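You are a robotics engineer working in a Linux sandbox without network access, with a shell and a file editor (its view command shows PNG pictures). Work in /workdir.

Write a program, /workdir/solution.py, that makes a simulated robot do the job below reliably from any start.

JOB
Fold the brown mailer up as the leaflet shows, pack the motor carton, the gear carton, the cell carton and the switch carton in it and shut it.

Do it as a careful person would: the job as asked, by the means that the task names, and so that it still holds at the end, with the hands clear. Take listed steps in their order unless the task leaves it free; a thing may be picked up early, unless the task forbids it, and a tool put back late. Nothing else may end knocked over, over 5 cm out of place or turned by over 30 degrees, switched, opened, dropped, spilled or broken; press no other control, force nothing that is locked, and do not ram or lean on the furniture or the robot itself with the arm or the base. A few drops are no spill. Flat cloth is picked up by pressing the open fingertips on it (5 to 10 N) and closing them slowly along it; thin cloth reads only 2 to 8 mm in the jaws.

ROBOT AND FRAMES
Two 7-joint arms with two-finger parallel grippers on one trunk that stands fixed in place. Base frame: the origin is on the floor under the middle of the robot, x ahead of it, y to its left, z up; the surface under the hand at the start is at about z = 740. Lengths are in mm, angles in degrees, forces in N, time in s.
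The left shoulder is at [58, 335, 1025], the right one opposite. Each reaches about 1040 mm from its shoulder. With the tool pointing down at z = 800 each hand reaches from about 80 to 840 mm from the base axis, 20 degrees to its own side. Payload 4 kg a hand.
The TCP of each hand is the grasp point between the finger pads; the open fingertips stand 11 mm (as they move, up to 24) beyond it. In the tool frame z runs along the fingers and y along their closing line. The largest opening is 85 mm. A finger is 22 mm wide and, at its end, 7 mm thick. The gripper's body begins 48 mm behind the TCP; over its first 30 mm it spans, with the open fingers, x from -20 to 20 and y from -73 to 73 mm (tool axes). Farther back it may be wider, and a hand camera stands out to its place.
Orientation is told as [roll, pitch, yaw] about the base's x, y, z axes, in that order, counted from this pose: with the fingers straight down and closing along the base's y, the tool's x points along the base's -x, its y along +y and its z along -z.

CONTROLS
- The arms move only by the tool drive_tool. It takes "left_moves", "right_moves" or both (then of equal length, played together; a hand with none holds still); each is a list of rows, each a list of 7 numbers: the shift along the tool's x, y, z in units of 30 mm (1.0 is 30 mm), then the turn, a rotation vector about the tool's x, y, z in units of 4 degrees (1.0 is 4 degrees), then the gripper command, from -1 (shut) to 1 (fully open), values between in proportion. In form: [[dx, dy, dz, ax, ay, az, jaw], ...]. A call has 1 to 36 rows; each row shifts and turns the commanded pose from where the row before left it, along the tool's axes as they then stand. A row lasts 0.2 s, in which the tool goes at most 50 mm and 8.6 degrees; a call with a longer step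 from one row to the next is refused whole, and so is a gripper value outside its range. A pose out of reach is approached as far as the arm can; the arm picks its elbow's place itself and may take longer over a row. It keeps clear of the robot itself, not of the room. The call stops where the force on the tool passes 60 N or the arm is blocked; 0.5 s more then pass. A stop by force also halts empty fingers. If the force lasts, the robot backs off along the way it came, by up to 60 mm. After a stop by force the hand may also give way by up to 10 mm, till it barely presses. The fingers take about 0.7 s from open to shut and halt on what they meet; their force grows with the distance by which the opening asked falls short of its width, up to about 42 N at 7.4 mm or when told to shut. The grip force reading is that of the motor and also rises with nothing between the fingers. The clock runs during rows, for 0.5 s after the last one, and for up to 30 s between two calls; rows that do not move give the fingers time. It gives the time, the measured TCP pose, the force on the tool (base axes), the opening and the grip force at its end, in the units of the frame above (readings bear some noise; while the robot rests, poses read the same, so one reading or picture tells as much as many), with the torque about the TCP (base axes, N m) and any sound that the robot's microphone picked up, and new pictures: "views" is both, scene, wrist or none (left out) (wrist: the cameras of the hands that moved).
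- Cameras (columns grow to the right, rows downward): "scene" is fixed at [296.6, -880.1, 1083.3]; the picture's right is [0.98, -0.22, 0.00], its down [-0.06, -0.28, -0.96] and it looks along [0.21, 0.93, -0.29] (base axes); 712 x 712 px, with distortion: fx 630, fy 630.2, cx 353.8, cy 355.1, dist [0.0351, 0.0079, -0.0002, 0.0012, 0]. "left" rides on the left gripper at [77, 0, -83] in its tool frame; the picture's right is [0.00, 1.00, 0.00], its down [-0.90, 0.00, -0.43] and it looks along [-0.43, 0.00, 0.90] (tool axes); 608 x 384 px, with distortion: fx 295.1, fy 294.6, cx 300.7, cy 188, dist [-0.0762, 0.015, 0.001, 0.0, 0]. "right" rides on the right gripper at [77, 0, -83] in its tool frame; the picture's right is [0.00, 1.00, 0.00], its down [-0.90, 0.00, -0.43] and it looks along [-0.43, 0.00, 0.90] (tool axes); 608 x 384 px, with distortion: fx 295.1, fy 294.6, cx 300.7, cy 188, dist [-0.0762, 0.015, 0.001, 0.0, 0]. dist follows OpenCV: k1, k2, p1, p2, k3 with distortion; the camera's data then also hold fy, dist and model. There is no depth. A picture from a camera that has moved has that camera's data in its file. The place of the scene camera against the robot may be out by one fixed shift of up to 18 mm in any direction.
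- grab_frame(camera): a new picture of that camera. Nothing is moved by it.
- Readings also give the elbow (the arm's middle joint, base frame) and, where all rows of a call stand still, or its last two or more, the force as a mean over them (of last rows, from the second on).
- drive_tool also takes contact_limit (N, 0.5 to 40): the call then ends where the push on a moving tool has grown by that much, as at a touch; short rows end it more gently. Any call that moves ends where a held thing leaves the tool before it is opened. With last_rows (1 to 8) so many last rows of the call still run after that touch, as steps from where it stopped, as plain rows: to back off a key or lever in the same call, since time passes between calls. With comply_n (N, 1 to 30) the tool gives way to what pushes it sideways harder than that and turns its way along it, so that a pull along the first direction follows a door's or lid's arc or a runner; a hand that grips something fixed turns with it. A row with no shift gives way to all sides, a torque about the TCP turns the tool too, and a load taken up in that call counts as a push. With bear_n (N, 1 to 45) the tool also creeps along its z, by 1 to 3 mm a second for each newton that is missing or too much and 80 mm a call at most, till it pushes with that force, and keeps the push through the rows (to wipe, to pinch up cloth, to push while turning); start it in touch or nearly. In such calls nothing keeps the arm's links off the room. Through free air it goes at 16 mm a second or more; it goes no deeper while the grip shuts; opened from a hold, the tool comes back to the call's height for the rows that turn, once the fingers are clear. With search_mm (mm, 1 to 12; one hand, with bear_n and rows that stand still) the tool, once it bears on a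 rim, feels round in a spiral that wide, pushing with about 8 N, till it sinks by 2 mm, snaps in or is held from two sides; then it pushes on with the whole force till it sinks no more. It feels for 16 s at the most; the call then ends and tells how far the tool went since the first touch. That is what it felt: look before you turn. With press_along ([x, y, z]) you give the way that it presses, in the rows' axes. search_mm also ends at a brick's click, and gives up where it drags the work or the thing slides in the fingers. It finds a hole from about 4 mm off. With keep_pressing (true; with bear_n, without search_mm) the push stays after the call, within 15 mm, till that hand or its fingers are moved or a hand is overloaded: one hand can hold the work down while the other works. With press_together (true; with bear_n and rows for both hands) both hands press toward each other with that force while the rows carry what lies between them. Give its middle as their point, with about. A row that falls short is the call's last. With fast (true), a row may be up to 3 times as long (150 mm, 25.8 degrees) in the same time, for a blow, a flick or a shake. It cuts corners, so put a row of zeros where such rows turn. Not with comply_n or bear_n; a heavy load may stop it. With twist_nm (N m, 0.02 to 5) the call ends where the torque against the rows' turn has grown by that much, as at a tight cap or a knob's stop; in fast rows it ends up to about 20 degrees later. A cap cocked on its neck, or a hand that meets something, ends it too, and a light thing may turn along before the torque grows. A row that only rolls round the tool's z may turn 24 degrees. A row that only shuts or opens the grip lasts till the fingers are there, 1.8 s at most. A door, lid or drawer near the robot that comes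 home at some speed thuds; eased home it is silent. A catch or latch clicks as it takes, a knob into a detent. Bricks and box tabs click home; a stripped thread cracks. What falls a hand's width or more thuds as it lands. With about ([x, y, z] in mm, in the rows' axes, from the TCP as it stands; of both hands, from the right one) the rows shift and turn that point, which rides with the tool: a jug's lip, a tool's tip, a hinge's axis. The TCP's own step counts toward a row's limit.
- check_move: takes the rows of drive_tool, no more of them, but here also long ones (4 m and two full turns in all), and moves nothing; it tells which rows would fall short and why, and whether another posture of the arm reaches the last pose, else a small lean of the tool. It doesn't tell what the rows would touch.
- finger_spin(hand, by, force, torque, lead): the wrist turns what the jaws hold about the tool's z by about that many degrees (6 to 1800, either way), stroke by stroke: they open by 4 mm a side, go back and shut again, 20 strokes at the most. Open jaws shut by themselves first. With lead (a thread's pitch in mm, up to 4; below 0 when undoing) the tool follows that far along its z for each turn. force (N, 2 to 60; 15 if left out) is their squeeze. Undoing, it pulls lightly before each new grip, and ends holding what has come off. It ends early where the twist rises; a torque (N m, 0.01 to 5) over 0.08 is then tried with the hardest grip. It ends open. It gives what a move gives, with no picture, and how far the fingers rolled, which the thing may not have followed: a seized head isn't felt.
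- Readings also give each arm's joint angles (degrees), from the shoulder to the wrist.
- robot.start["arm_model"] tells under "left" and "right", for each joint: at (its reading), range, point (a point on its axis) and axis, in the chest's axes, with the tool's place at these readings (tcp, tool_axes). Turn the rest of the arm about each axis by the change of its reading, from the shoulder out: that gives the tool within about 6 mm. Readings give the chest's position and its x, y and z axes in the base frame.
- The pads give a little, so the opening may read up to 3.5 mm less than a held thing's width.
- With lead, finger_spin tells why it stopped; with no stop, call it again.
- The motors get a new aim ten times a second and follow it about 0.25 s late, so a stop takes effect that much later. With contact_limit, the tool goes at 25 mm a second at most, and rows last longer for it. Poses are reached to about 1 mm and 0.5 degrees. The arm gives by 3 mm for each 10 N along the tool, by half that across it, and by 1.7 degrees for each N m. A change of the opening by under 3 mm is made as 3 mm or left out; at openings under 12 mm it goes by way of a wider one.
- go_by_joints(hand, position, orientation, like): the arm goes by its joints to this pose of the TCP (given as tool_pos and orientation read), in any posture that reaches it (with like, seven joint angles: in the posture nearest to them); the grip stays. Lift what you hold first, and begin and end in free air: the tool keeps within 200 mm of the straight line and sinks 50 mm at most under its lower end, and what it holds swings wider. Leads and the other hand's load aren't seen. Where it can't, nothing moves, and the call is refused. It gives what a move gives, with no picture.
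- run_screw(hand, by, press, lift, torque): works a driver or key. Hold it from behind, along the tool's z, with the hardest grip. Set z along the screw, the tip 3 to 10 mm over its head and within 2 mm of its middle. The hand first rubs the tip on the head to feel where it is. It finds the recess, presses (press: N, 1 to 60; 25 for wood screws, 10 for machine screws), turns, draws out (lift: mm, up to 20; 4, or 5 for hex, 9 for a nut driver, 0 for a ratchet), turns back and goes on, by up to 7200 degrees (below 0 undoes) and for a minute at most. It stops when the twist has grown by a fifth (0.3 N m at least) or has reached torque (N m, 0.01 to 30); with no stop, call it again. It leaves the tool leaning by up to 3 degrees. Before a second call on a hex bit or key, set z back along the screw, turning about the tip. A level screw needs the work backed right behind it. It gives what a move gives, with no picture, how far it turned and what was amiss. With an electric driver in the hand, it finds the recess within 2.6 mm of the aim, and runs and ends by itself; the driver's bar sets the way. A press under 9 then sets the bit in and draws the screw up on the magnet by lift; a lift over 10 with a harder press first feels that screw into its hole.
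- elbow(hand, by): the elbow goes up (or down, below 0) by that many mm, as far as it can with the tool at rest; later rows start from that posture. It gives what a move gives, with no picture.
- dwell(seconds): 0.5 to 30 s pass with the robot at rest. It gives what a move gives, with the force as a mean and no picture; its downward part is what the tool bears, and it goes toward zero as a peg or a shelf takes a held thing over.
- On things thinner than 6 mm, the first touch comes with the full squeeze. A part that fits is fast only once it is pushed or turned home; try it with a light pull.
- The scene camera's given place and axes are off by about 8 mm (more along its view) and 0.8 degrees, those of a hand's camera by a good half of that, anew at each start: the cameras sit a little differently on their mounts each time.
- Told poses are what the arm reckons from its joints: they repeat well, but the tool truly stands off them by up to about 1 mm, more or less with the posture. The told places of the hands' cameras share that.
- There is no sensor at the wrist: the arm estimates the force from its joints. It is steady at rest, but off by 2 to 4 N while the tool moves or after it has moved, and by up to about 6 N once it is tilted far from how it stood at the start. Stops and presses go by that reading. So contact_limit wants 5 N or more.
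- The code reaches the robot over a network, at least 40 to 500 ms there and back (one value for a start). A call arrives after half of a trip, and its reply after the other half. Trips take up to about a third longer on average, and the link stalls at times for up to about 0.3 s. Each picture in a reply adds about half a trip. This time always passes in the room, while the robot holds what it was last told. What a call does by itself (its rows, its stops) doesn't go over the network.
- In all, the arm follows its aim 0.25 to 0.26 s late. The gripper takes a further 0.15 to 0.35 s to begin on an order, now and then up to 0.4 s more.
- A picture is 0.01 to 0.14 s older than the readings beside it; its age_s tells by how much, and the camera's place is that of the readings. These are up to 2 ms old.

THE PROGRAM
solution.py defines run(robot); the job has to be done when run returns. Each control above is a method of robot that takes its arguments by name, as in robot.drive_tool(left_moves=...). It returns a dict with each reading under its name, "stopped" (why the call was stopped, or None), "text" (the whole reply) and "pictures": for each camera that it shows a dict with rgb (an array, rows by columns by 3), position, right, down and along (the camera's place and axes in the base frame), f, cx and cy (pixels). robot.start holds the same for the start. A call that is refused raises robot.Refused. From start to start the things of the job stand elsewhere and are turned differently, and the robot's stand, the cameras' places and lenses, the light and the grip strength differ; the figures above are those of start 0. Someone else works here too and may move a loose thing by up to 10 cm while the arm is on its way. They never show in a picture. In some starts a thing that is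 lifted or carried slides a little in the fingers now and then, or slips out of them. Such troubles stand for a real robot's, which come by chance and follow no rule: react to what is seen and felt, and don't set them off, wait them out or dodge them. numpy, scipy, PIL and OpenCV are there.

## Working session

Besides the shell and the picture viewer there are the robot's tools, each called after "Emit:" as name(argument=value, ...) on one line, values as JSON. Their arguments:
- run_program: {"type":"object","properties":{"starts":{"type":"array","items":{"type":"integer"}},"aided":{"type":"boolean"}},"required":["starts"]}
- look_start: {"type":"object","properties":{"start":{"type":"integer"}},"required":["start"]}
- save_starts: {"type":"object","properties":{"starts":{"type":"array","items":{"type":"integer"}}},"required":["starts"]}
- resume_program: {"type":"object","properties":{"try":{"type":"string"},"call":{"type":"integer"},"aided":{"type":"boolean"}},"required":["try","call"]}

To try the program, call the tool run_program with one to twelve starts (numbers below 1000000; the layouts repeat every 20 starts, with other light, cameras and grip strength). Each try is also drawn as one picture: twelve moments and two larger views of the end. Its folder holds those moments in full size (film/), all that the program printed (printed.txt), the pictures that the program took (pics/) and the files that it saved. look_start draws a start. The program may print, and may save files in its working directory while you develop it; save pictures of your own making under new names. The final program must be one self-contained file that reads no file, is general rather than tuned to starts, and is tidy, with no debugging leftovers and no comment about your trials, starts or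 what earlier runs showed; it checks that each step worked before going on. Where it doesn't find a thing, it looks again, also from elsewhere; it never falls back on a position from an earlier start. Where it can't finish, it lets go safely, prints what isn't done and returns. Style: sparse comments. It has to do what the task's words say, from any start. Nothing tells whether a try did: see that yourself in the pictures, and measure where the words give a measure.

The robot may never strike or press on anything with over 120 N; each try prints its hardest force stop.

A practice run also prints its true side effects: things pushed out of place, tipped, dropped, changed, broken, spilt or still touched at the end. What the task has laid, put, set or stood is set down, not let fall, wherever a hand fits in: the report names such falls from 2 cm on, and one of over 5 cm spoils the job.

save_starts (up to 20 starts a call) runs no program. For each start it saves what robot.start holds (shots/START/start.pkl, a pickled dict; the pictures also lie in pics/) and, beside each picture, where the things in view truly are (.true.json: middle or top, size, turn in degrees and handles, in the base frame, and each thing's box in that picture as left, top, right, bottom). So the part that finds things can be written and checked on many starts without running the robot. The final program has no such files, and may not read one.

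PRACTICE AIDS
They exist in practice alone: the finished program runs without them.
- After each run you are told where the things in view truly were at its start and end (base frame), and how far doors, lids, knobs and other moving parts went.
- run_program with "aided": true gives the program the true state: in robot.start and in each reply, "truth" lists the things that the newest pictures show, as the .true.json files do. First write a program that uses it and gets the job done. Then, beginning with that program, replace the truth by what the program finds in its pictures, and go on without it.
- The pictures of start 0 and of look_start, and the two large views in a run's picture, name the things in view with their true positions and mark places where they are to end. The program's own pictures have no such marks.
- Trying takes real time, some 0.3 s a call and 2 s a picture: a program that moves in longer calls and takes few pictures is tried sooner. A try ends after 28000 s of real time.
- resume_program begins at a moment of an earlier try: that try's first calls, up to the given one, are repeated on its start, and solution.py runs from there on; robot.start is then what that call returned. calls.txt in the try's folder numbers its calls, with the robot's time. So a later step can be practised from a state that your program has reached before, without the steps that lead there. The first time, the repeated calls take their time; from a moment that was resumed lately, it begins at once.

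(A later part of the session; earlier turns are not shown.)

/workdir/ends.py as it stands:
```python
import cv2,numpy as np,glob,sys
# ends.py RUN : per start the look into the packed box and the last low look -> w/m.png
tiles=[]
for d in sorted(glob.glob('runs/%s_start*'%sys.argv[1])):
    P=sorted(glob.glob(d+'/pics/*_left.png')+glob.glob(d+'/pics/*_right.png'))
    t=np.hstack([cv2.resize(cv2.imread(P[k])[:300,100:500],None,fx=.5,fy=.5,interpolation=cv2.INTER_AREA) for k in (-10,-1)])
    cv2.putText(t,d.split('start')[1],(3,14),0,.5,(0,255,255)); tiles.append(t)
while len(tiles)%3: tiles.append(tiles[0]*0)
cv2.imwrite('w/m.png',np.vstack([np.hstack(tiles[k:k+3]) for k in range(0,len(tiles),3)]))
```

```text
truly, at the end (base frame, mm): brown mailer middle [472.0, 73.0, 741.0], turned -88.0 degrees; white kit tray middle [537.0, -255.0, 745.0], turned 32.0 degrees; white kit tray middle [517.0, 459.0, 745.0], turned 86.0 degrees; brown mailer right wall top middle [476.0, -12.0, 800.0], turned to 87.4 degrees (shut 90.0, open 0.0); brown mailer left wall top middle [469.0, 158.0, 800.0], turned to 87.9 degrees (shut 90.0, open 0.0); brown mailer right outer wall middle [476.0, -15.0, 771.0], turned to 89.5 degrees (shut 90.0, open 0.0); brown mailer left outer wall middle [469.0, 162.0, 771.0], turned to 89.5 degrees (shut 90.0, open 0.0); brown mailer right lid wing middle [475.0, -4.0, 777.0], turned to 88.9 degrees (shut 90.0, open 0.0); brown mailer left lid wing middle [470.0, 151.0, 777.0], turned to 88.9 degrees (shut 90.0, open 0.0); brown mailer right inner wall middle [476.0, -8.0, 771.0], turned to 91.8 degrees (shut 90.0, open 0.0); brown mailer left inner wall middle [469.0, 155.0, 771.0], turned to 91.4 degrees (shut 90.0, open 0.0); brown mailer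 lid middle [473.0, 73.0, 798.0], turned to 90.4 degrees (shut 90.0, open 0.0); brown mailer tuck flap middle [419.0, 71.0, 771.0], turned to 89.2 degrees (shut 90.0, open 0.0); brown mailer front wall middle [416.0, 71.0, 770.0], turned to 89.4 degrees (shut 90.0, open 0.0); brown mailer back wall middle [528.0, 75.0, 771.0], turned to 91.0 degrees (shut 90.0, open 0.0)
truly, parts that move: brown mailer right front ear turns from 90 (shut) to 0 (open) degrees: -0 at the start, -0 to 142.6 on the way, 89.5 at the end; brown mailer right wall top turns from 90 (shut) to 0 (open) degrees: 0 at the start, 0 to 98.6 on the way, 87.4 at the end; brown mailer left inner wall turns from 90 (shut) to 0 (open) degrees: 0 at the start, 0 to 100.2 on the way, 91.4 at the end; brown mailer left wall top turns from 90 (shut) to 0 (open) degrees: 0 at the start, 0 to 98.7 on the way, 87.9 at the end; brown mailer right inner wall turns from 90 (shut) to 0 (open) degrees: 0 at the start, 0 to 98.7 on the way, 91.8 at the end; brown mailer right outer wall turns from 90 (shut) to 0 (open) degrees: -0 at the start, -2.6 to 93 on the way, 89.5 at the end; brown mailer left outer wall turns from 90 (shut) to 0 (open) degrees: -0 at the start, -0 to 94.5 on the way, 89.5 at the end; brown mailer left back ear turns from 90 (shut) to 0 (open) degrees: 0 at the start, 0 to 137.1 on the way, 89.5 at the end
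The mailer is folded, packed and shut.

start 176: the program ran to its end; ended at 823 s after 305 calls; force stops 0; side effects: none; picture: runs/081_start176/film.png
truly, at the start (base frame, mm): brown mailer middle [476.0, 5.0, 741.0], turned -77.0 degrees; motor carton middle [493.0, 455.0, 755.0], turned 173.0 degrees; brown mailer inside top [480.0, 6.0, 743.0], turned -77.0 degrees; gear carton middle [468.0, -333.0, 754.0], turned 129.0 degrees; cell carton middle [537.0, -278.0, 753.0], turned 125.0 degrees; switch carton middle [488.0, 368.0, 753.0], turned 177.0 degrees; brown mailer left inner wall middle [436.0, 182.0, 741.0], turned to 0.0 degrees (shut 90.0, open 0.0); brown mailer left wall top middle [443.0, 151.0, 741.0], turned to 0.0 degrees (shut 90.0, open 0.0); brown mailer left outer wall middle [450.0, 120.0, 741.0], turned to -0.0 degrees (shut 90.0, open 0.0); brown mailer right front ear middle [419.0, -121.0, 741.0], turned to -0.0 degrees (shut 90.0, open 0.0); brown mailer left front ear middle [370.0, 93.0, 741.0], turned to -0.0 degrees (shut 90.0, open 0.0); brown mailer right inner wall middle [517.0, -172.0, 741.0], turned to 0.0 degrees (shut 90.0, open 0.0); brown mailer right wall top middle [510.0, -141.0, 741.0], turned to 0.0 degrees (shut 90.0, open 0.0); brown mailer right outer wall middle [502.0, -109.0, 741.0], turned to -0.0 degrees (shut 90.0, open 0.0); brown mailer left back ear middle [534.0, 131.0, 741.0], turned to 0.0 degrees (shut 90.0, open 0.0); white kit tray middle [502.0, -306.0, 745.0], turned 129.0 degrees
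truly, at the end (base frame, mm): brown mailer middle [472.0, 46.0, 741.0], turned -90.0 degrees; white kit tray middle [502.0, -306.0, 745.0], turned 129.0 degrees; white kit tray middle [490.0, 411.0, 745.0], turned 177.0 degrees; brown mailer right wall top middle [473.0, -40.0, 800.0], turned to 86.8 degrees (shut 90.0, open 0.0); brown mailer left wall top middle [471.0, 131.0, 800.0], turned to 86.2 degrees (shut 90.0, open 0.0); brown mailer right outer wall middle [473.0, -43.0, 771.0], turned to 89.5 degrees (shut 90.0, open 0.0); brown mailer left outer wall middle [471.0, 134.0, 771.0], turned to 89.5 degrees (shut 90.0, open 0.0); brown mailer right lid wing middle [473.0, -32.0, 777.0], turned to 88.9 degrees (shut 90.0, open 0.0); brown mailer left lid wing middle [472.0, 123.0, 777.0], turned to 88.9 degrees (shut 90.0, open 0.0); brown mailer right inner wall middle [473.0, -36.0, 771.0], turned to 92.4 degrees (shut 90.0, open 0.0); brown mailer left inner wall middle [471.0, 127.0, 771.0], turned to 93.1 degrees (shut 90.0, open 0.0); brown mailer lid middle [473.0, 46.0, 798.0], turned to 90.6 degrees (shut 90.0, open 0.0); brown mailer tuck flap middle [418.0, 45.0, 771.0], turned to 89.0 degrees (shut 90.0, open 0.0); brown mailer front wall middle [415.0, 45.0, 770.0], turned to 89.4 degrees (shut 90.0, open 0.0); brown mailer back wall middle [528.0, 46.0, 771.0], turned to 91.0 degrees (shut 90.0, open 0.0); red lead middle [704.0, 550.0, 743.0]
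truly, parts that move: brown mailer left inner wall turns from 90 (shut) to 0 (open) degrees: 0 at the start, 0 to 100.7 on the way, 93.1 at the end; brown mailer left wall top turns from 90 (shut) to 0 (open) degrees: 0 at the start, 0 to 99.1 on the way, 86.2 at the end; brown mailer left outer wall turns from 90 (shut) to 0 (open) degrees: -0 at the start, -0 to 93 on the way, 89.5 at the end; brown mailer right front ear turns from 90 (shut) to 0 (open) degrees: -0 at the start, -0 to 143.6 on the way, 89.5 at the end; brown mailer left front ear turns from 90 (shut) to 0 (open) degrees: -0 at the start, -0 to 142.8 on the way, 89.5 at the end; brown mailer right inner wall turns from 90 (shut) to 0 (open) degrees: 0 at the start, 0 to 100.7 on the way, 92.4 at the end; brown mailer right wall top turns from 90 (shut) to 0 (open) degrees: 0 at the start, 0 to 98.9 on the way, 86.8 at the end; brown mailer right outer wall turns from 90 (shut) to 0 (open) degrees: -0 at the start, -2.5 to 93.2 on the way, 89.5 at the end
The mailer is folded, packed and shut.

start 177: the program ran to its end; ended at 983 s after 303 calls; force stops 0; side effects: none; picture: runs/081_start177/film.png
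truly, at the start (base frame, mm): brown mailer middle [387.0, 61.0, 741.0], turned -74.0 degrees; motor carton middle [511.0, 379.0, 755.0], turned 61.0 degrees; brown mailer inside top [390.0, 62.0, 743.0], turned -74.0 degrees; gear carton middle [357.0, -368.0, 754.0], turned 167.0 degrees; cell carton middle [376.0, -282.0, 753.0], turned 163.0 degrees; switch carton middle [432.0, 416.0, 753.0], turned 65.0 degrees; white kit tray middle [472.0, 397.0, 745.0], turned 65.0 degrees; brown mailer right inner wall middle [437.0, -114.0, 741.0], turned to 0.0 degrees (shut 90.0, open 0.0); brown mailer right back ear middle [498.0, -21.0, 741.0], turned to 0.0 degrees (shut 90.0, open 0.0); brown mailer right wall top middle [428.0, -83.0, 741.0], turned to 0.0 degrees (shut 90.0, open 0.0); brown mailer right outer wall middle [419.0, -52.0, 741.0], turned to -0.0 degrees (shut 90.0, open 0.0); brown mailer right lid wing middle [577.0, 13.0, 741.0], turned to 0.0 degrees (shut 90.0, open 0.0); brown mailer left lid wing middle [523.0, 202.0, 741.0], turned to 0.0 degrees (shut 90.0, open 0.0); red lead middle [604.0, 550.0, 743.0]; brown mailer left back ear middle [437.0, 190.0, 741.0], turned to 0.0 degrees (shut 90.0, open 0.0); brown mailer right front ear middle [336.0, -68.0, 741.0], turned to -0.0 degrees (shut 90.0, open 0.0)
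truly, at the end (base frame, mm): white kit tray middle [472.0, 397.0, 745.0], turned 65.0 degrees; white kit tray middle [366.0, -325.0, 745.0], turned 167.0 degrees; brown mailer right wall top middle [474.0, -38.0, 800.0], turned to 87.4 degrees (shut 90.0, open 0.0); brown mailer left wall top middle [472.0, 132.0, 800.0], turned to 89.1 degrees (shut 90.0, open 0.0); brown mailer right outer wall middle [474.0, -42.0, 771.0], turned to 89.5 degrees (shut 90.0, open 0.0); brown mailer left outer wall middle [472.0, 135.0, 771.0], turned to 89.5 degrees (shut 90.0, open 0.0); brown mailer right inner wall middle [474.0, -34.0, 771.0], turned to 91.9 degrees (shut 90.0, open 0.0); brown mailer left lid wing middle [472.0, 124.0, 777.0], turned to 88.9 degrees (shut 90.0, open 0.0); brown mailer left inner wall middle [472.0, 128.0, 771.0], turned to 90.2 degrees (shut 90.0, open 0.0); brown mailer lid middle [473.0, 47.0, 798.0], turned to 90.7 degrees (shut 90.0, open 0.0); teal club t-shirt middle [669.0, -481.0, 772.0], its own corners (two of the hem, then the upper outer ends) [[665.0, -402.0, 741.0], [673.0, -474.0, 741.0], [571.0, -530.0, 741.0], [746.0, -426.0, 741.0]], the middle of its top edge [647.0, -565.0, 745.0], 20% lying open; brown mailer tuck flap middle [419.0, 46.0, 771.0], turned to 88.8 degrees (shut 90.0, open 0.0); brown mailer front wall middle [416.0, 46.0, 770.0], turned to 89.4 degrees (shut 90.0, open 0.0); brown mailer back wall middle [529.0, 48.0, 771.0], turned to 91.0 degrees (shut 90.0, open 0.0)
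truly, parts that move: brown mailer right inner wall turns from 90 (shut) to 0 (open) degrees: 0 at the start, 0 to 100.7 on the way, 91.9 at the end; brown mailer right back ear turns from 90 (shut) to 0 (open) degrees: 0 at the start, -1.3 to 129.9 on the way, 89.5 at the end; brown mailer right wall top turns from 90 (shut) to 0 (open) degrees: 0 at the start, 0 to 98.9 on the way, 87.4 at the end; brown mailer right outer wall turns from 90 (shut) to 0 (open) degrees: -0 at the start, -2.9 to 93 on the way, 89.5 at the end; brown mailer right lid wing turns from 90 (shut) to 0 (open) degrees: 0 at the start, -5 to 119.5 on the way, 88.9 at the end; brown mailer left lid wing turns from 90 (shut) to 0 (open) degrees: 0 at the start, 0 to 119.8 on the way, 88.9 at the end; brown mailer left back ear turns from 90 (shut) to 0 (open) degrees: 0 at the start, 0 to 131.4 on the way, 89.5 at the end; brown mailer right front ear turns from 90 (shut) to 0 (open) degrees: -0 at the start, -0 to 142.4 on the way, 89.5 at the end
The mailer is folded, packed and shut.

start 178: the program ran to its end; ended at 844 s after 303 calls; force stops 0; side effects: none; picture: runs/081_start178/film.png
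truly, at the start (base frame, mm): brown mailer middle [530.0, -79.0, 741.0], turned -109.0 degrees; motor carton middle [520.0, 336.0, 755.0], turned 168.0 degrees; brown mailer inside top [534.0, -81.0, 743.0], turned -109.0 degrees; gear carton middle [676.0, -391.0, 754.0], turned -108.0 degrees; cell carton middle [592.0, -364.0, 753.0], turned -112.0 degrees; switch carton middle [507.0, 249.0, 753.0], turned 172.0 degrees; brown mailer right wall top middle [480.0, -221.0, 741.0], turned to 0.0 degrees (shut 90.0, open 0.0); brown mailer right inner wall middle [470.0, -251.0, 741.0], turned to 0.0 degrees (shut 90.0, open 0.0); brown mailer right outer wall middle [491.0, -190.0, 741.0], turned to -0.0 degrees (shut 90.0, open 0.0); white kit tray middle [513.0, 292.0, 745.0], turned 172.0 degrees; brown mailer right back ear middle [573.0, -211.0, 741.0], turned to 0.0 degrees (shut 90.0, open 0.0); brown mailer right front ear middle [414.0, -155.0, 741.0], turned to -0.0 degrees (shut 90.0, open 0.0); brown mailer left inner wall middle [591.0, 92.0, 741.0], turned to 0.0 degrees (shut 90.0, open 0.0); brown mailer left front ear middle [487.0, 52.0, 741.0], turned to -0.0 degrees (shut 90.0, open 0.0); brown mailer left wall top middle [580.0, 62.0, 741.0], turned to 0.0 degrees (shut 90.0, open 0.0); brown mailer left outer wall middle [569.0, 31.0, 741.0], turned to -0.0 degrees (shut 90.0, open 0.0)
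truly, at the end (base frame, mm): white kit tray middle [513.0, 292.0, 745.0], turned 172.0 degrees; brown mailer right wall top middle [472.0, -131.0, 800.0], turned to 86.9 degrees (shut 90.0, open 0.0); brown mailer left wall top middle [473.0, 39.0, 800.0], turned to 84.1 degrees (shut 90.0, open 0.0); white kit tray middle [634.0, -378.0, 745.0], turned -108.0 degrees; brown mailer right outer wall middle [472.0, -135.0, 771.0], turned to 89.5 degrees (shut 90.0, open 0.0); brown mailer left outer wall middle [473.0, 42.0, 771.0], turned to 89.5 degrees (shut 90.0, open 0.0); brown mailer right lid wing middle [473.0, -124.0, 777.0], turned to 88.9 degrees (shut 90.0, open 0.0); brown mailer left lid wing middle [473.0, 31.0, 777.0], turned to 88.9 degrees (shut 90.0, open 0.0); brown mailer right inner wall middle [472.0, -128.0, 771.0], turned to 92.3 degrees (shut 90.0, open 0.0); brown mailer left inner wall middle [473.0, 35.0, 772.0], turned to 95.1 degrees (shut 90.0, open 0.0); brown mailer lid middle [473.0, -46.0, 798.0], turned to 90.2 degrees (shut 90.0, open 0.0); brown mailer tuck flap middle [419.0, -46.0, 771.0], turned to 89.4 degrees (shut 90.0, open 0.0); brown mailer front wall middle [416.0, -46.0, 770.0], turned to 89.3 degrees (shut 90.0, open 0.0); brown mailer back wall middle [529.0, -46.0, 771.0], turned to 91.1 degrees (shut 90.0, open 0.0); red lead middle [703.0, 450.0, 743.0]
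truly, parts that move: brown mailer right wall top turns from 90 (shut) to 0 (open) degrees: 0 at the start, 0 to 99 on the way, 86.9 at the end; brown mailer right inner wall turns from 90 (shut) to 0 (open) degrees: 0 at the start, 0 to 100.8 on the way, 92.3 at the end; brown mailer right outer wall turns from 90 (shut) to 0 (open) degrees: -0 at the start, -3 to 93.5 on the way, 89.5 at the end; brown mailer right back ear turns from 90 (shut) to 0 (open) degrees: 0 at the start, -1.6 to 129.8 on the way, 89.5 at the end; brown mailer right front ear turns from 90 (shut) to 0 (open) degrees: -0 at the start, -0 to 142.8 on the way, 89.5 at the end; brown mailer left inner wall turns from 90 (shut) to 0 (open) degrees: 0 at the start, 0 to 100.9 on the way, 95.1 at the end; brown mailer left front ear turns from 90 (shut) to 0 (open) degrees: -0 at the start, -0 to 142.5 on the way, 89.5 at the end; brown mailer left wall top turns from 90 (shut) to 0 (open) degrees: 0 at the start, 0 to 98.9 on the way, 84.1 at the end
The mailer is folded, packed and shut.

start 179: the program ran to its end; ended at 863 s after 311 calls; force stops 0; side effects: none; picture: runs/081_start179/film.png
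truly, at the start (base frame, mm): brown mailer middle [356.0, -63.0, 741.0], turned -68.0 degrees; motor carton middle [369.0, 284.0, 755.0], turned 118.0 degrees; brown mailer inside top [360.0, -61.0, 743.0], turned -68.0 degrees; gear carton middle [336.0, -443.0, 754.0], turned 161.0 degrees; cell carton middle [365.0, -360.0, 753.0], turned 157.0 degrees; switch carton middle [295.0, 238.0, 753.0], turned 122.0 degrees; brown mailer right inner wall middle [425.0, -231.0, 741.0], turned to 0.0 degrees (shut 90.0, open 0.0); brown mailer left lid wing middle [478.0, 92.0, 741.0], turned to 0.0 degrees (shut 90.0, open 0.0); brown mailer right wall top middle [413.0, -202.0, 741.0], turned to 0.0 degrees (shut 90.0, open 0.0); brown mailer left back ear middle [393.0, 71.0, 741.0], turned to 0.0 degrees (shut 90.0, open 0.0); brown mailer right back ear middle [476.0, -133.0, 741.0], turned to 0.0 degrees (shut 90.0, open 0.0); brown mailer lid middle [514.0, 1.0, 741.0], turned to -0.0 degrees (shut 90.0, open 0.0); brown mailer right outer wall middle [401.0, -172.0, 741.0], turned to -0.0 degrees (shut 90.0, open 0.0); white kit tray middle [350.0, -401.0, 745.0], turned 161.0 degrees; brown mailer back wall middle [436.0, -31.0, 741.0], turned to -0.0 degrees (shut 90.0, open 0.0); teal club t-shirt middle [620.0, -581.0, 772.0], its own corners (two of the hem, then the upper outer ends) [[615.0, -502.0, 741.0], [623.0, -574.0, 741.0], [521.0, -630.0, 741.0], [696.0, -526.0, 741.0]], the middle of its top edge [597.0, -665.0, 745.0], 20% lying open
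truly, at the end (base frame, mm): white kit tray middle [350.0, -401.0, 745.0], turned 161.0 degrees; brown mailer left wall top middle [472.0, 42.0, 800.0], turned to 86.6 degrees (shut 90.0, open 0.0); white kit tray middle [332.0, 261.0, 745.0], turned 122.0 degrees; brown mailer right wall top middle [473.0, -128.0, 800.0], turned to 88.5 degrees (shut 90.0, open 0.0); brown mailer left outer wall middle [472.0, 46.0, 771.0], turned to 89.5 degrees (shut 90.0, open 0.0); brown mailer left lid wing middle [472.0, 35.0, 777.0], turned to 88.9 degrees (shut 90.0, open 0.0); brown mailer right outer wall middle [473.0, -131.0, 771.0], turned to 89.5 degrees (shut 90.0, open 0.0); brown mailer left inner wall middle [472.0, 39.0, 771.0], turned to 92.7 degrees (shut 90.0, open 0.0); brown mailer right lid wing middle [473.0, -120.0, 777.0], turned to 88.9 degrees (shut 90.0, open 0.0); brown mailer right inner wall middle [473.0, -124.0, 771.0], turned to 90.7 degrees (shut 90.0, open 0.0); red lead middle [553.0, 450.0, 743.0]; teal club t-shirt middle [620.0, -581.0, 772.0], its own corners (two of the hem, then the upper outer ends) [[615.0, -502.0, 741.0], [623.0, -574.0, 741.0], [521.0, -630.0, 741.0], [696.0, -526.0, 741.0]], the middle of its top edge [597.0, -665.0, 745.0], 20% lying open; brown mailer lid middle [473.0, -43.0, 798.0], turned to 90.3 degrees (shut 90.0, open 0.0); red plug middle [663.0, 424.0, 746.0], turned -90.0 degrees; brown mailer tuck flap middle [419.0, -43.0, 771.0], turned to 89.2 degrees (shut 90.0, open 0.0); brown mailer front wall middle [416.0, -43.0, 770.0], turned to 89.4 degrees (shut 90.0, open 0.0)
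truly, parts that move: brown mailer right inner wall turns from 90 (shut) to 0 (open) degrees: 0 at the start, 0 to 100.7 on the way, 90.7 at the end; brown mailer left lid wing turns from 90 (shut) to 0 (open) degrees: 0 at the start, 0 to 120.6 on the way, 88.9 at the end; brown mailer right wall top turns from 90 (shut) to 0 (open) degrees: 0 at the start, 0 to 98.7 on the way, 88.5 at the end; brown mailer left back ear turns from 90 (shut) to 0 (open) degrees: 0 at the start, 0 to 129.3 on the way, 89.5 at the end; brown mailer right back ear turns from 90 (shut) to 0 (open) degrees: 0 at the start, -1.9 to 129 on the way, 89.5 at the end; brown mailer lid turns from 90 (shut) to 0 (open) degrees: -0 at the start, -10.2 to 90.3 on the way, 90.3 at the end; brown mailer right outer wall turns from 90 (shut) to 0 (open) degrees: -0 at the start, -2.7 to 93.4 on the way, 89.5 at the end; brown mailer back wall turns from 90 (shut) to 0 (open) degrees: -0 at the start, -0.1 to 139.2 on the way, 91 at the end
The mailer is folded, packed and shut.
```

```bash
cd /workdir && ls runs/080_start160/pics/*.png | tail -40; tail -130 runs/080_start160/calls.txt | head -70
```

```text
runs/080_start160/pics/181_right.png
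runs/080_start160/pics/182_left.png
runs/080_start160/pics/186_left.png
runs/080_start160/pics/188_left.png
runs/080_start160/pics/195_right.png
runs/080_start160/pics/204_left.png
runs/080_start160/pics/209_right.png
runs/080_start160/pics/210_left.png
runs/080_start160/pics/214_right.png
runs/080_start160/pics/216_right.png
runs/080_start160/pics/222_left.png
runs/080_start160/pics/232_right.png
runs/080_start160/pics/236_right.png
runs/080_start160/pics/237_left.png
runs/080_start160/pics/242_right.png
runs/080_start160/pics/244_right.png
runs/080_start160/pics/250_left.png
runs/080_start160/pics/257_right.png
runs/080_start160/pics/262_right.png
runs/080_start160/pics/263_left.png
runs/080_start160/pics/267_left.png
runs/080_start160/pics/269_left.png
runs/080_start160/pics/271_left.png
runs/080_start160/pics/280_right.png
runs/080_start160/pics/281_left.png
runs/080_start160/pics/284_right.png
runs/080_start160/pics/285_left.png
runs/080_start160/pics/289_left.png
runs/080_start160/pics/291_left.png
runs/080_start160/pics/297_right.png
runs/080_start160/pics/305_left.png
runs/080_start160/pics/309_right.png
runs/080_start160/pics/310_left.png
runs/080_start160/pics/336_right.png
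runs/080_start160/pics/337_left.png
runs/080_start160/pics/351_right.png
runs/080_start160/pics/352_left.png
runs/080_start160/pics/369_right.png
runs/080_start160/pics/370_left.png
runs/080_start160/pics/373_right.png
195 551.7 s grab_frame
196 551.9 s grab_frame
197 555.1 s drive_tool
198 560.5 s go_by_joints
199 561.9 s drive_tool
200 562.0 s grab_frame
201 563.4 s drive_tool
202 563.6 s grab_frame
203 564.6 s drive_tool
204 566.7 s drive_tool
205 568.7 s drive_tool
206 574.5 s drive_tool
207 578.1 s drive_tool
208 578.3 s grab_frame
209 581.7 s drive_tool
210 583.1 s drive_tool
211 585.1 s drive_tool
212 587.5 s drive_tool
213 589.5 s drive_tool
214 590.8 s drive_tool
215 590.9 s grab_frame
216 593.1 s drive_tool
217 596.3 s go_by_joints
218 599.9 s drive_tool
219 600.0 s grab_frame
220 600.3 s grab_frame
221 603.1 s drive_tool
222 605.9 s go_by_joints
223 607.2 s drive_tool
224 607.4 s grab_frame
225 608.6 s drive_tool
226 608.8 s grab_frame
227 610.1 s drive_tool
228 610.2 s grab_frame
229 613.1 s drive_tool
230 615.7 s drive_tool
231 616.5 s drive_tool
232 618.0 s drive_tool
233 619.3 s go_by_joints
234 622.2 s go_by_joints
235 624.8 s drive_tool
236 625.0 s grab_frame
237 625.2 s grab_frame
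238 628.2 s drive_tool
239 629.5 s drive_tool
240 629.7 s grab_frame
241 630.0 s grab_frame
242 631.0 s drive_tool
243 633.2 s go_by_joints
244 634.6 s drive_tool
245 634.7 s grab_frame
246 636.0 s drive_tool
247 636.1 s grab_frame
248 637.3 s drive_tool
249 639.4 s drive_tool
250 641.6 s drive_tool
251 645.1 s drive_tool
252 647.9 s drive_tool
253 648.1 s grab_frame
254 650.9 s drive_tool
255 652.3 s drive_tool
256 654.3 s drive_tool
257 656.7 s drive_tool
258 658.7 s drive_tool
259 660.5 s drive_tool
260 660.6 s grab_frame
261 662.8 s drive_tool
262 665.9 s go_by_joints
263 668.7 s drive_tool
264 668.9 s grab_frame
```

```bash
cd /workdir && python3 ends.py 081 && python3 - <<'E'
import cv2,numpy as np
d='runs/080_start160/pics/'
fs=['263_left','267_left','269_left','271_left','281_left','285_left','289_left','291_left','305_left']
T=[]
for f in fs:
    t=cv2.resize(cv2.imread(d+f+'.png'),None,fx=.65,fy=.65,interpolation=cv2.INTER_AREA)
    cv2.putText(t,f,(3,14),0,.5,(0,255,255)); T.append(t)
cv2.imwrite('w/r160.png',np.vstack([np.hstack(T[k:k+3]) for k in (0,3,6)]))
E
for d in runs/081_start*; do echo "$d: $(cat $d/printed.txt | tr '\n' '|')"; done
```

```text
runs/081_start170: The mailer is folded, packed and shut.|
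runs/081_start171: The mailer is folded, packed and shut.|
runs/081_start172: The mailer is folded, packed and shut.|
runs/081_start173: The mailer is folded, packed and shut.|
runs/081_start174: The mailer is folded, packed and shut.|
runs/081_start175: The mailer is folded, packed and shut.|
runs/081_start176: The mailer is folded, packed and shut.|
runs/081_start177: The mailer is folded, packed and shut.|
runs/081_start178: The mailer is folded, packed and shut.|
runs/081_start179: The mailer is folded, packed and shut.|
```

View /workdir/w/m.png

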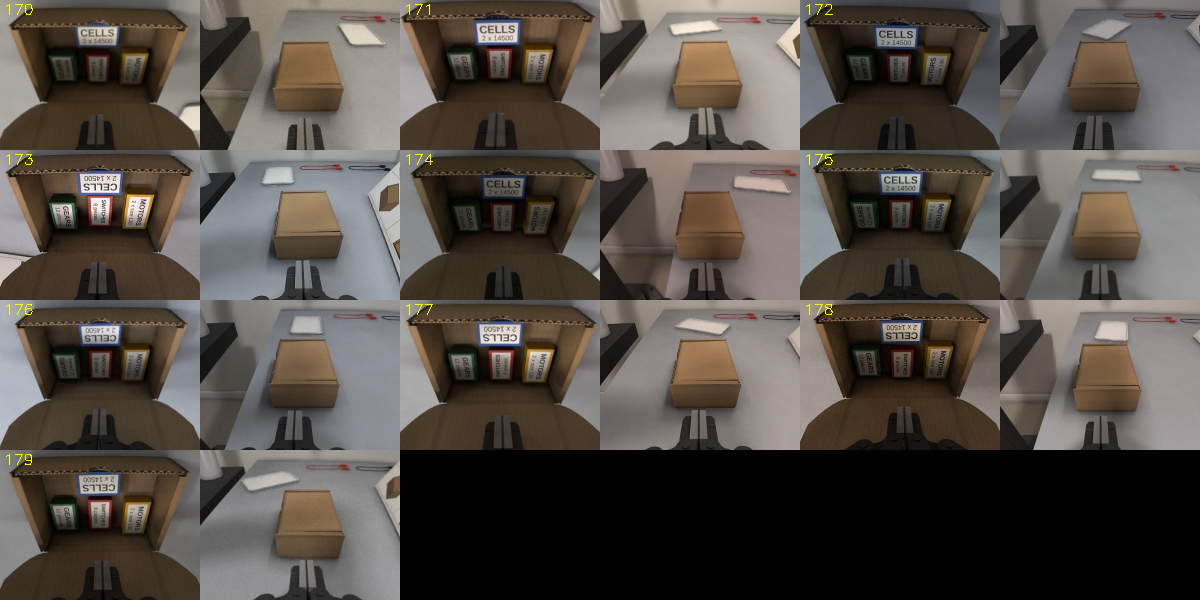

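View /workdir/w/r160.png

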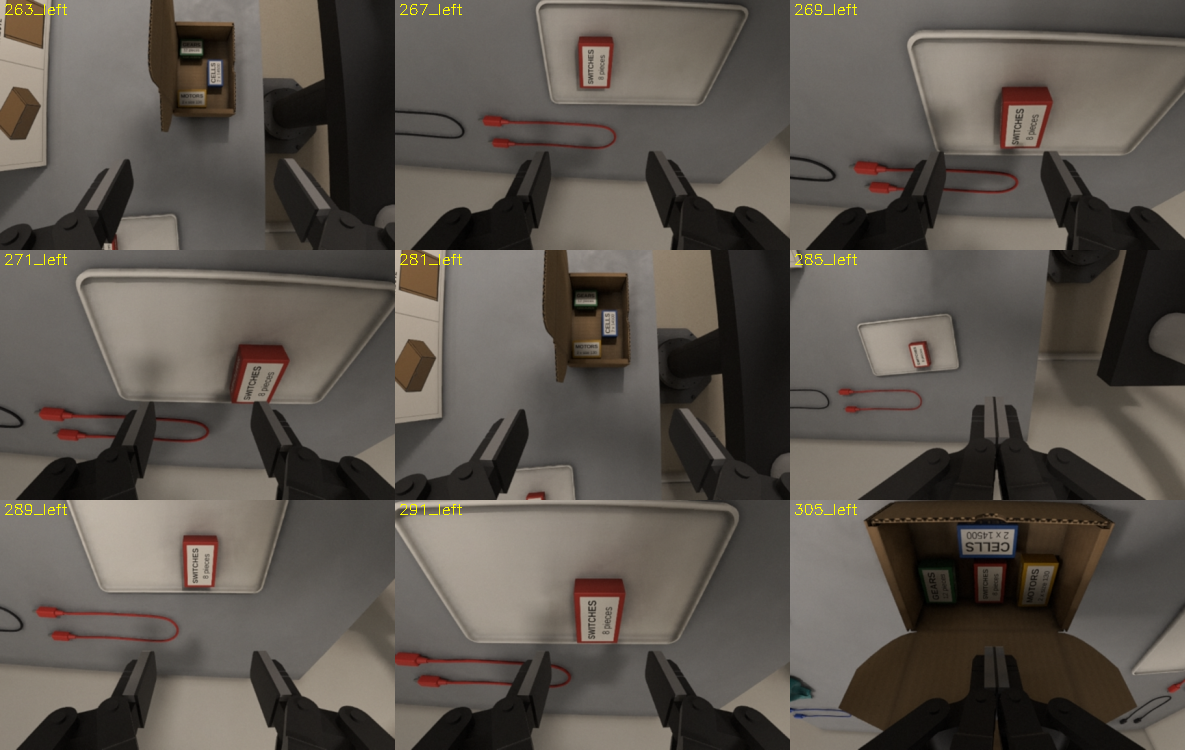

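```bash
cd /workdir && cmp solution.py runs/081_start170/solution.py && python3 -m py_compile solution.py && wc -l solution.py && grep -nE "^import|^from" solution.py; grep -nE "open\(|pickle|imwrite|imread|truth|np\.load|np\.save" solution.py; echo "--- comments"; grep -nE "#" solution.py; echo "--- prints"; grep -n "print(" solution.py
```

```text
1236 solution.py
6:import re
7:from collections import defaultdict
8:from contextlib import suppress
9:from functools import partial
11:import cv2
12:import numpy as np
13:from scipy.optimize import least_squares
14:from scipy.spatial.transform import Rotation as Rot
--- comments
238:# Sight. A shape is a list of convex solids, each given by its corners.
241:COLOURS = dict(motor=(50, 1.0), gear=(128, 0.3), cell=(217, 0.44), switch=(5, 0.62))  # hue, strength
244:FINGER = (6, 13, 16), (8, -6, 20), (16, -32, 28), (25, -55, 32)  # balls that cover it: y, z, radius
367:        self.underway = False  # a carton has been taken and not yet set down in it
498:# Poses and looks
631:# Front and back wall
711:# Ears and side walls
857:# Cartons
859:SLOTS = dict(motor=(-22, 21, -32), gear=(22, 24, 32), cell=(0, -27, 0), switch=(0, 22, 0))  # set down at, pushed by
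1063:# Lid
1168:# The job
--- prints
1192:            print(f'{what}: {why}')
1233:        print('The mailer is folded, packed and shut.')
1236:        print(f'Not done ({why}):', ', '.join(what for what, *_ in todo))
```

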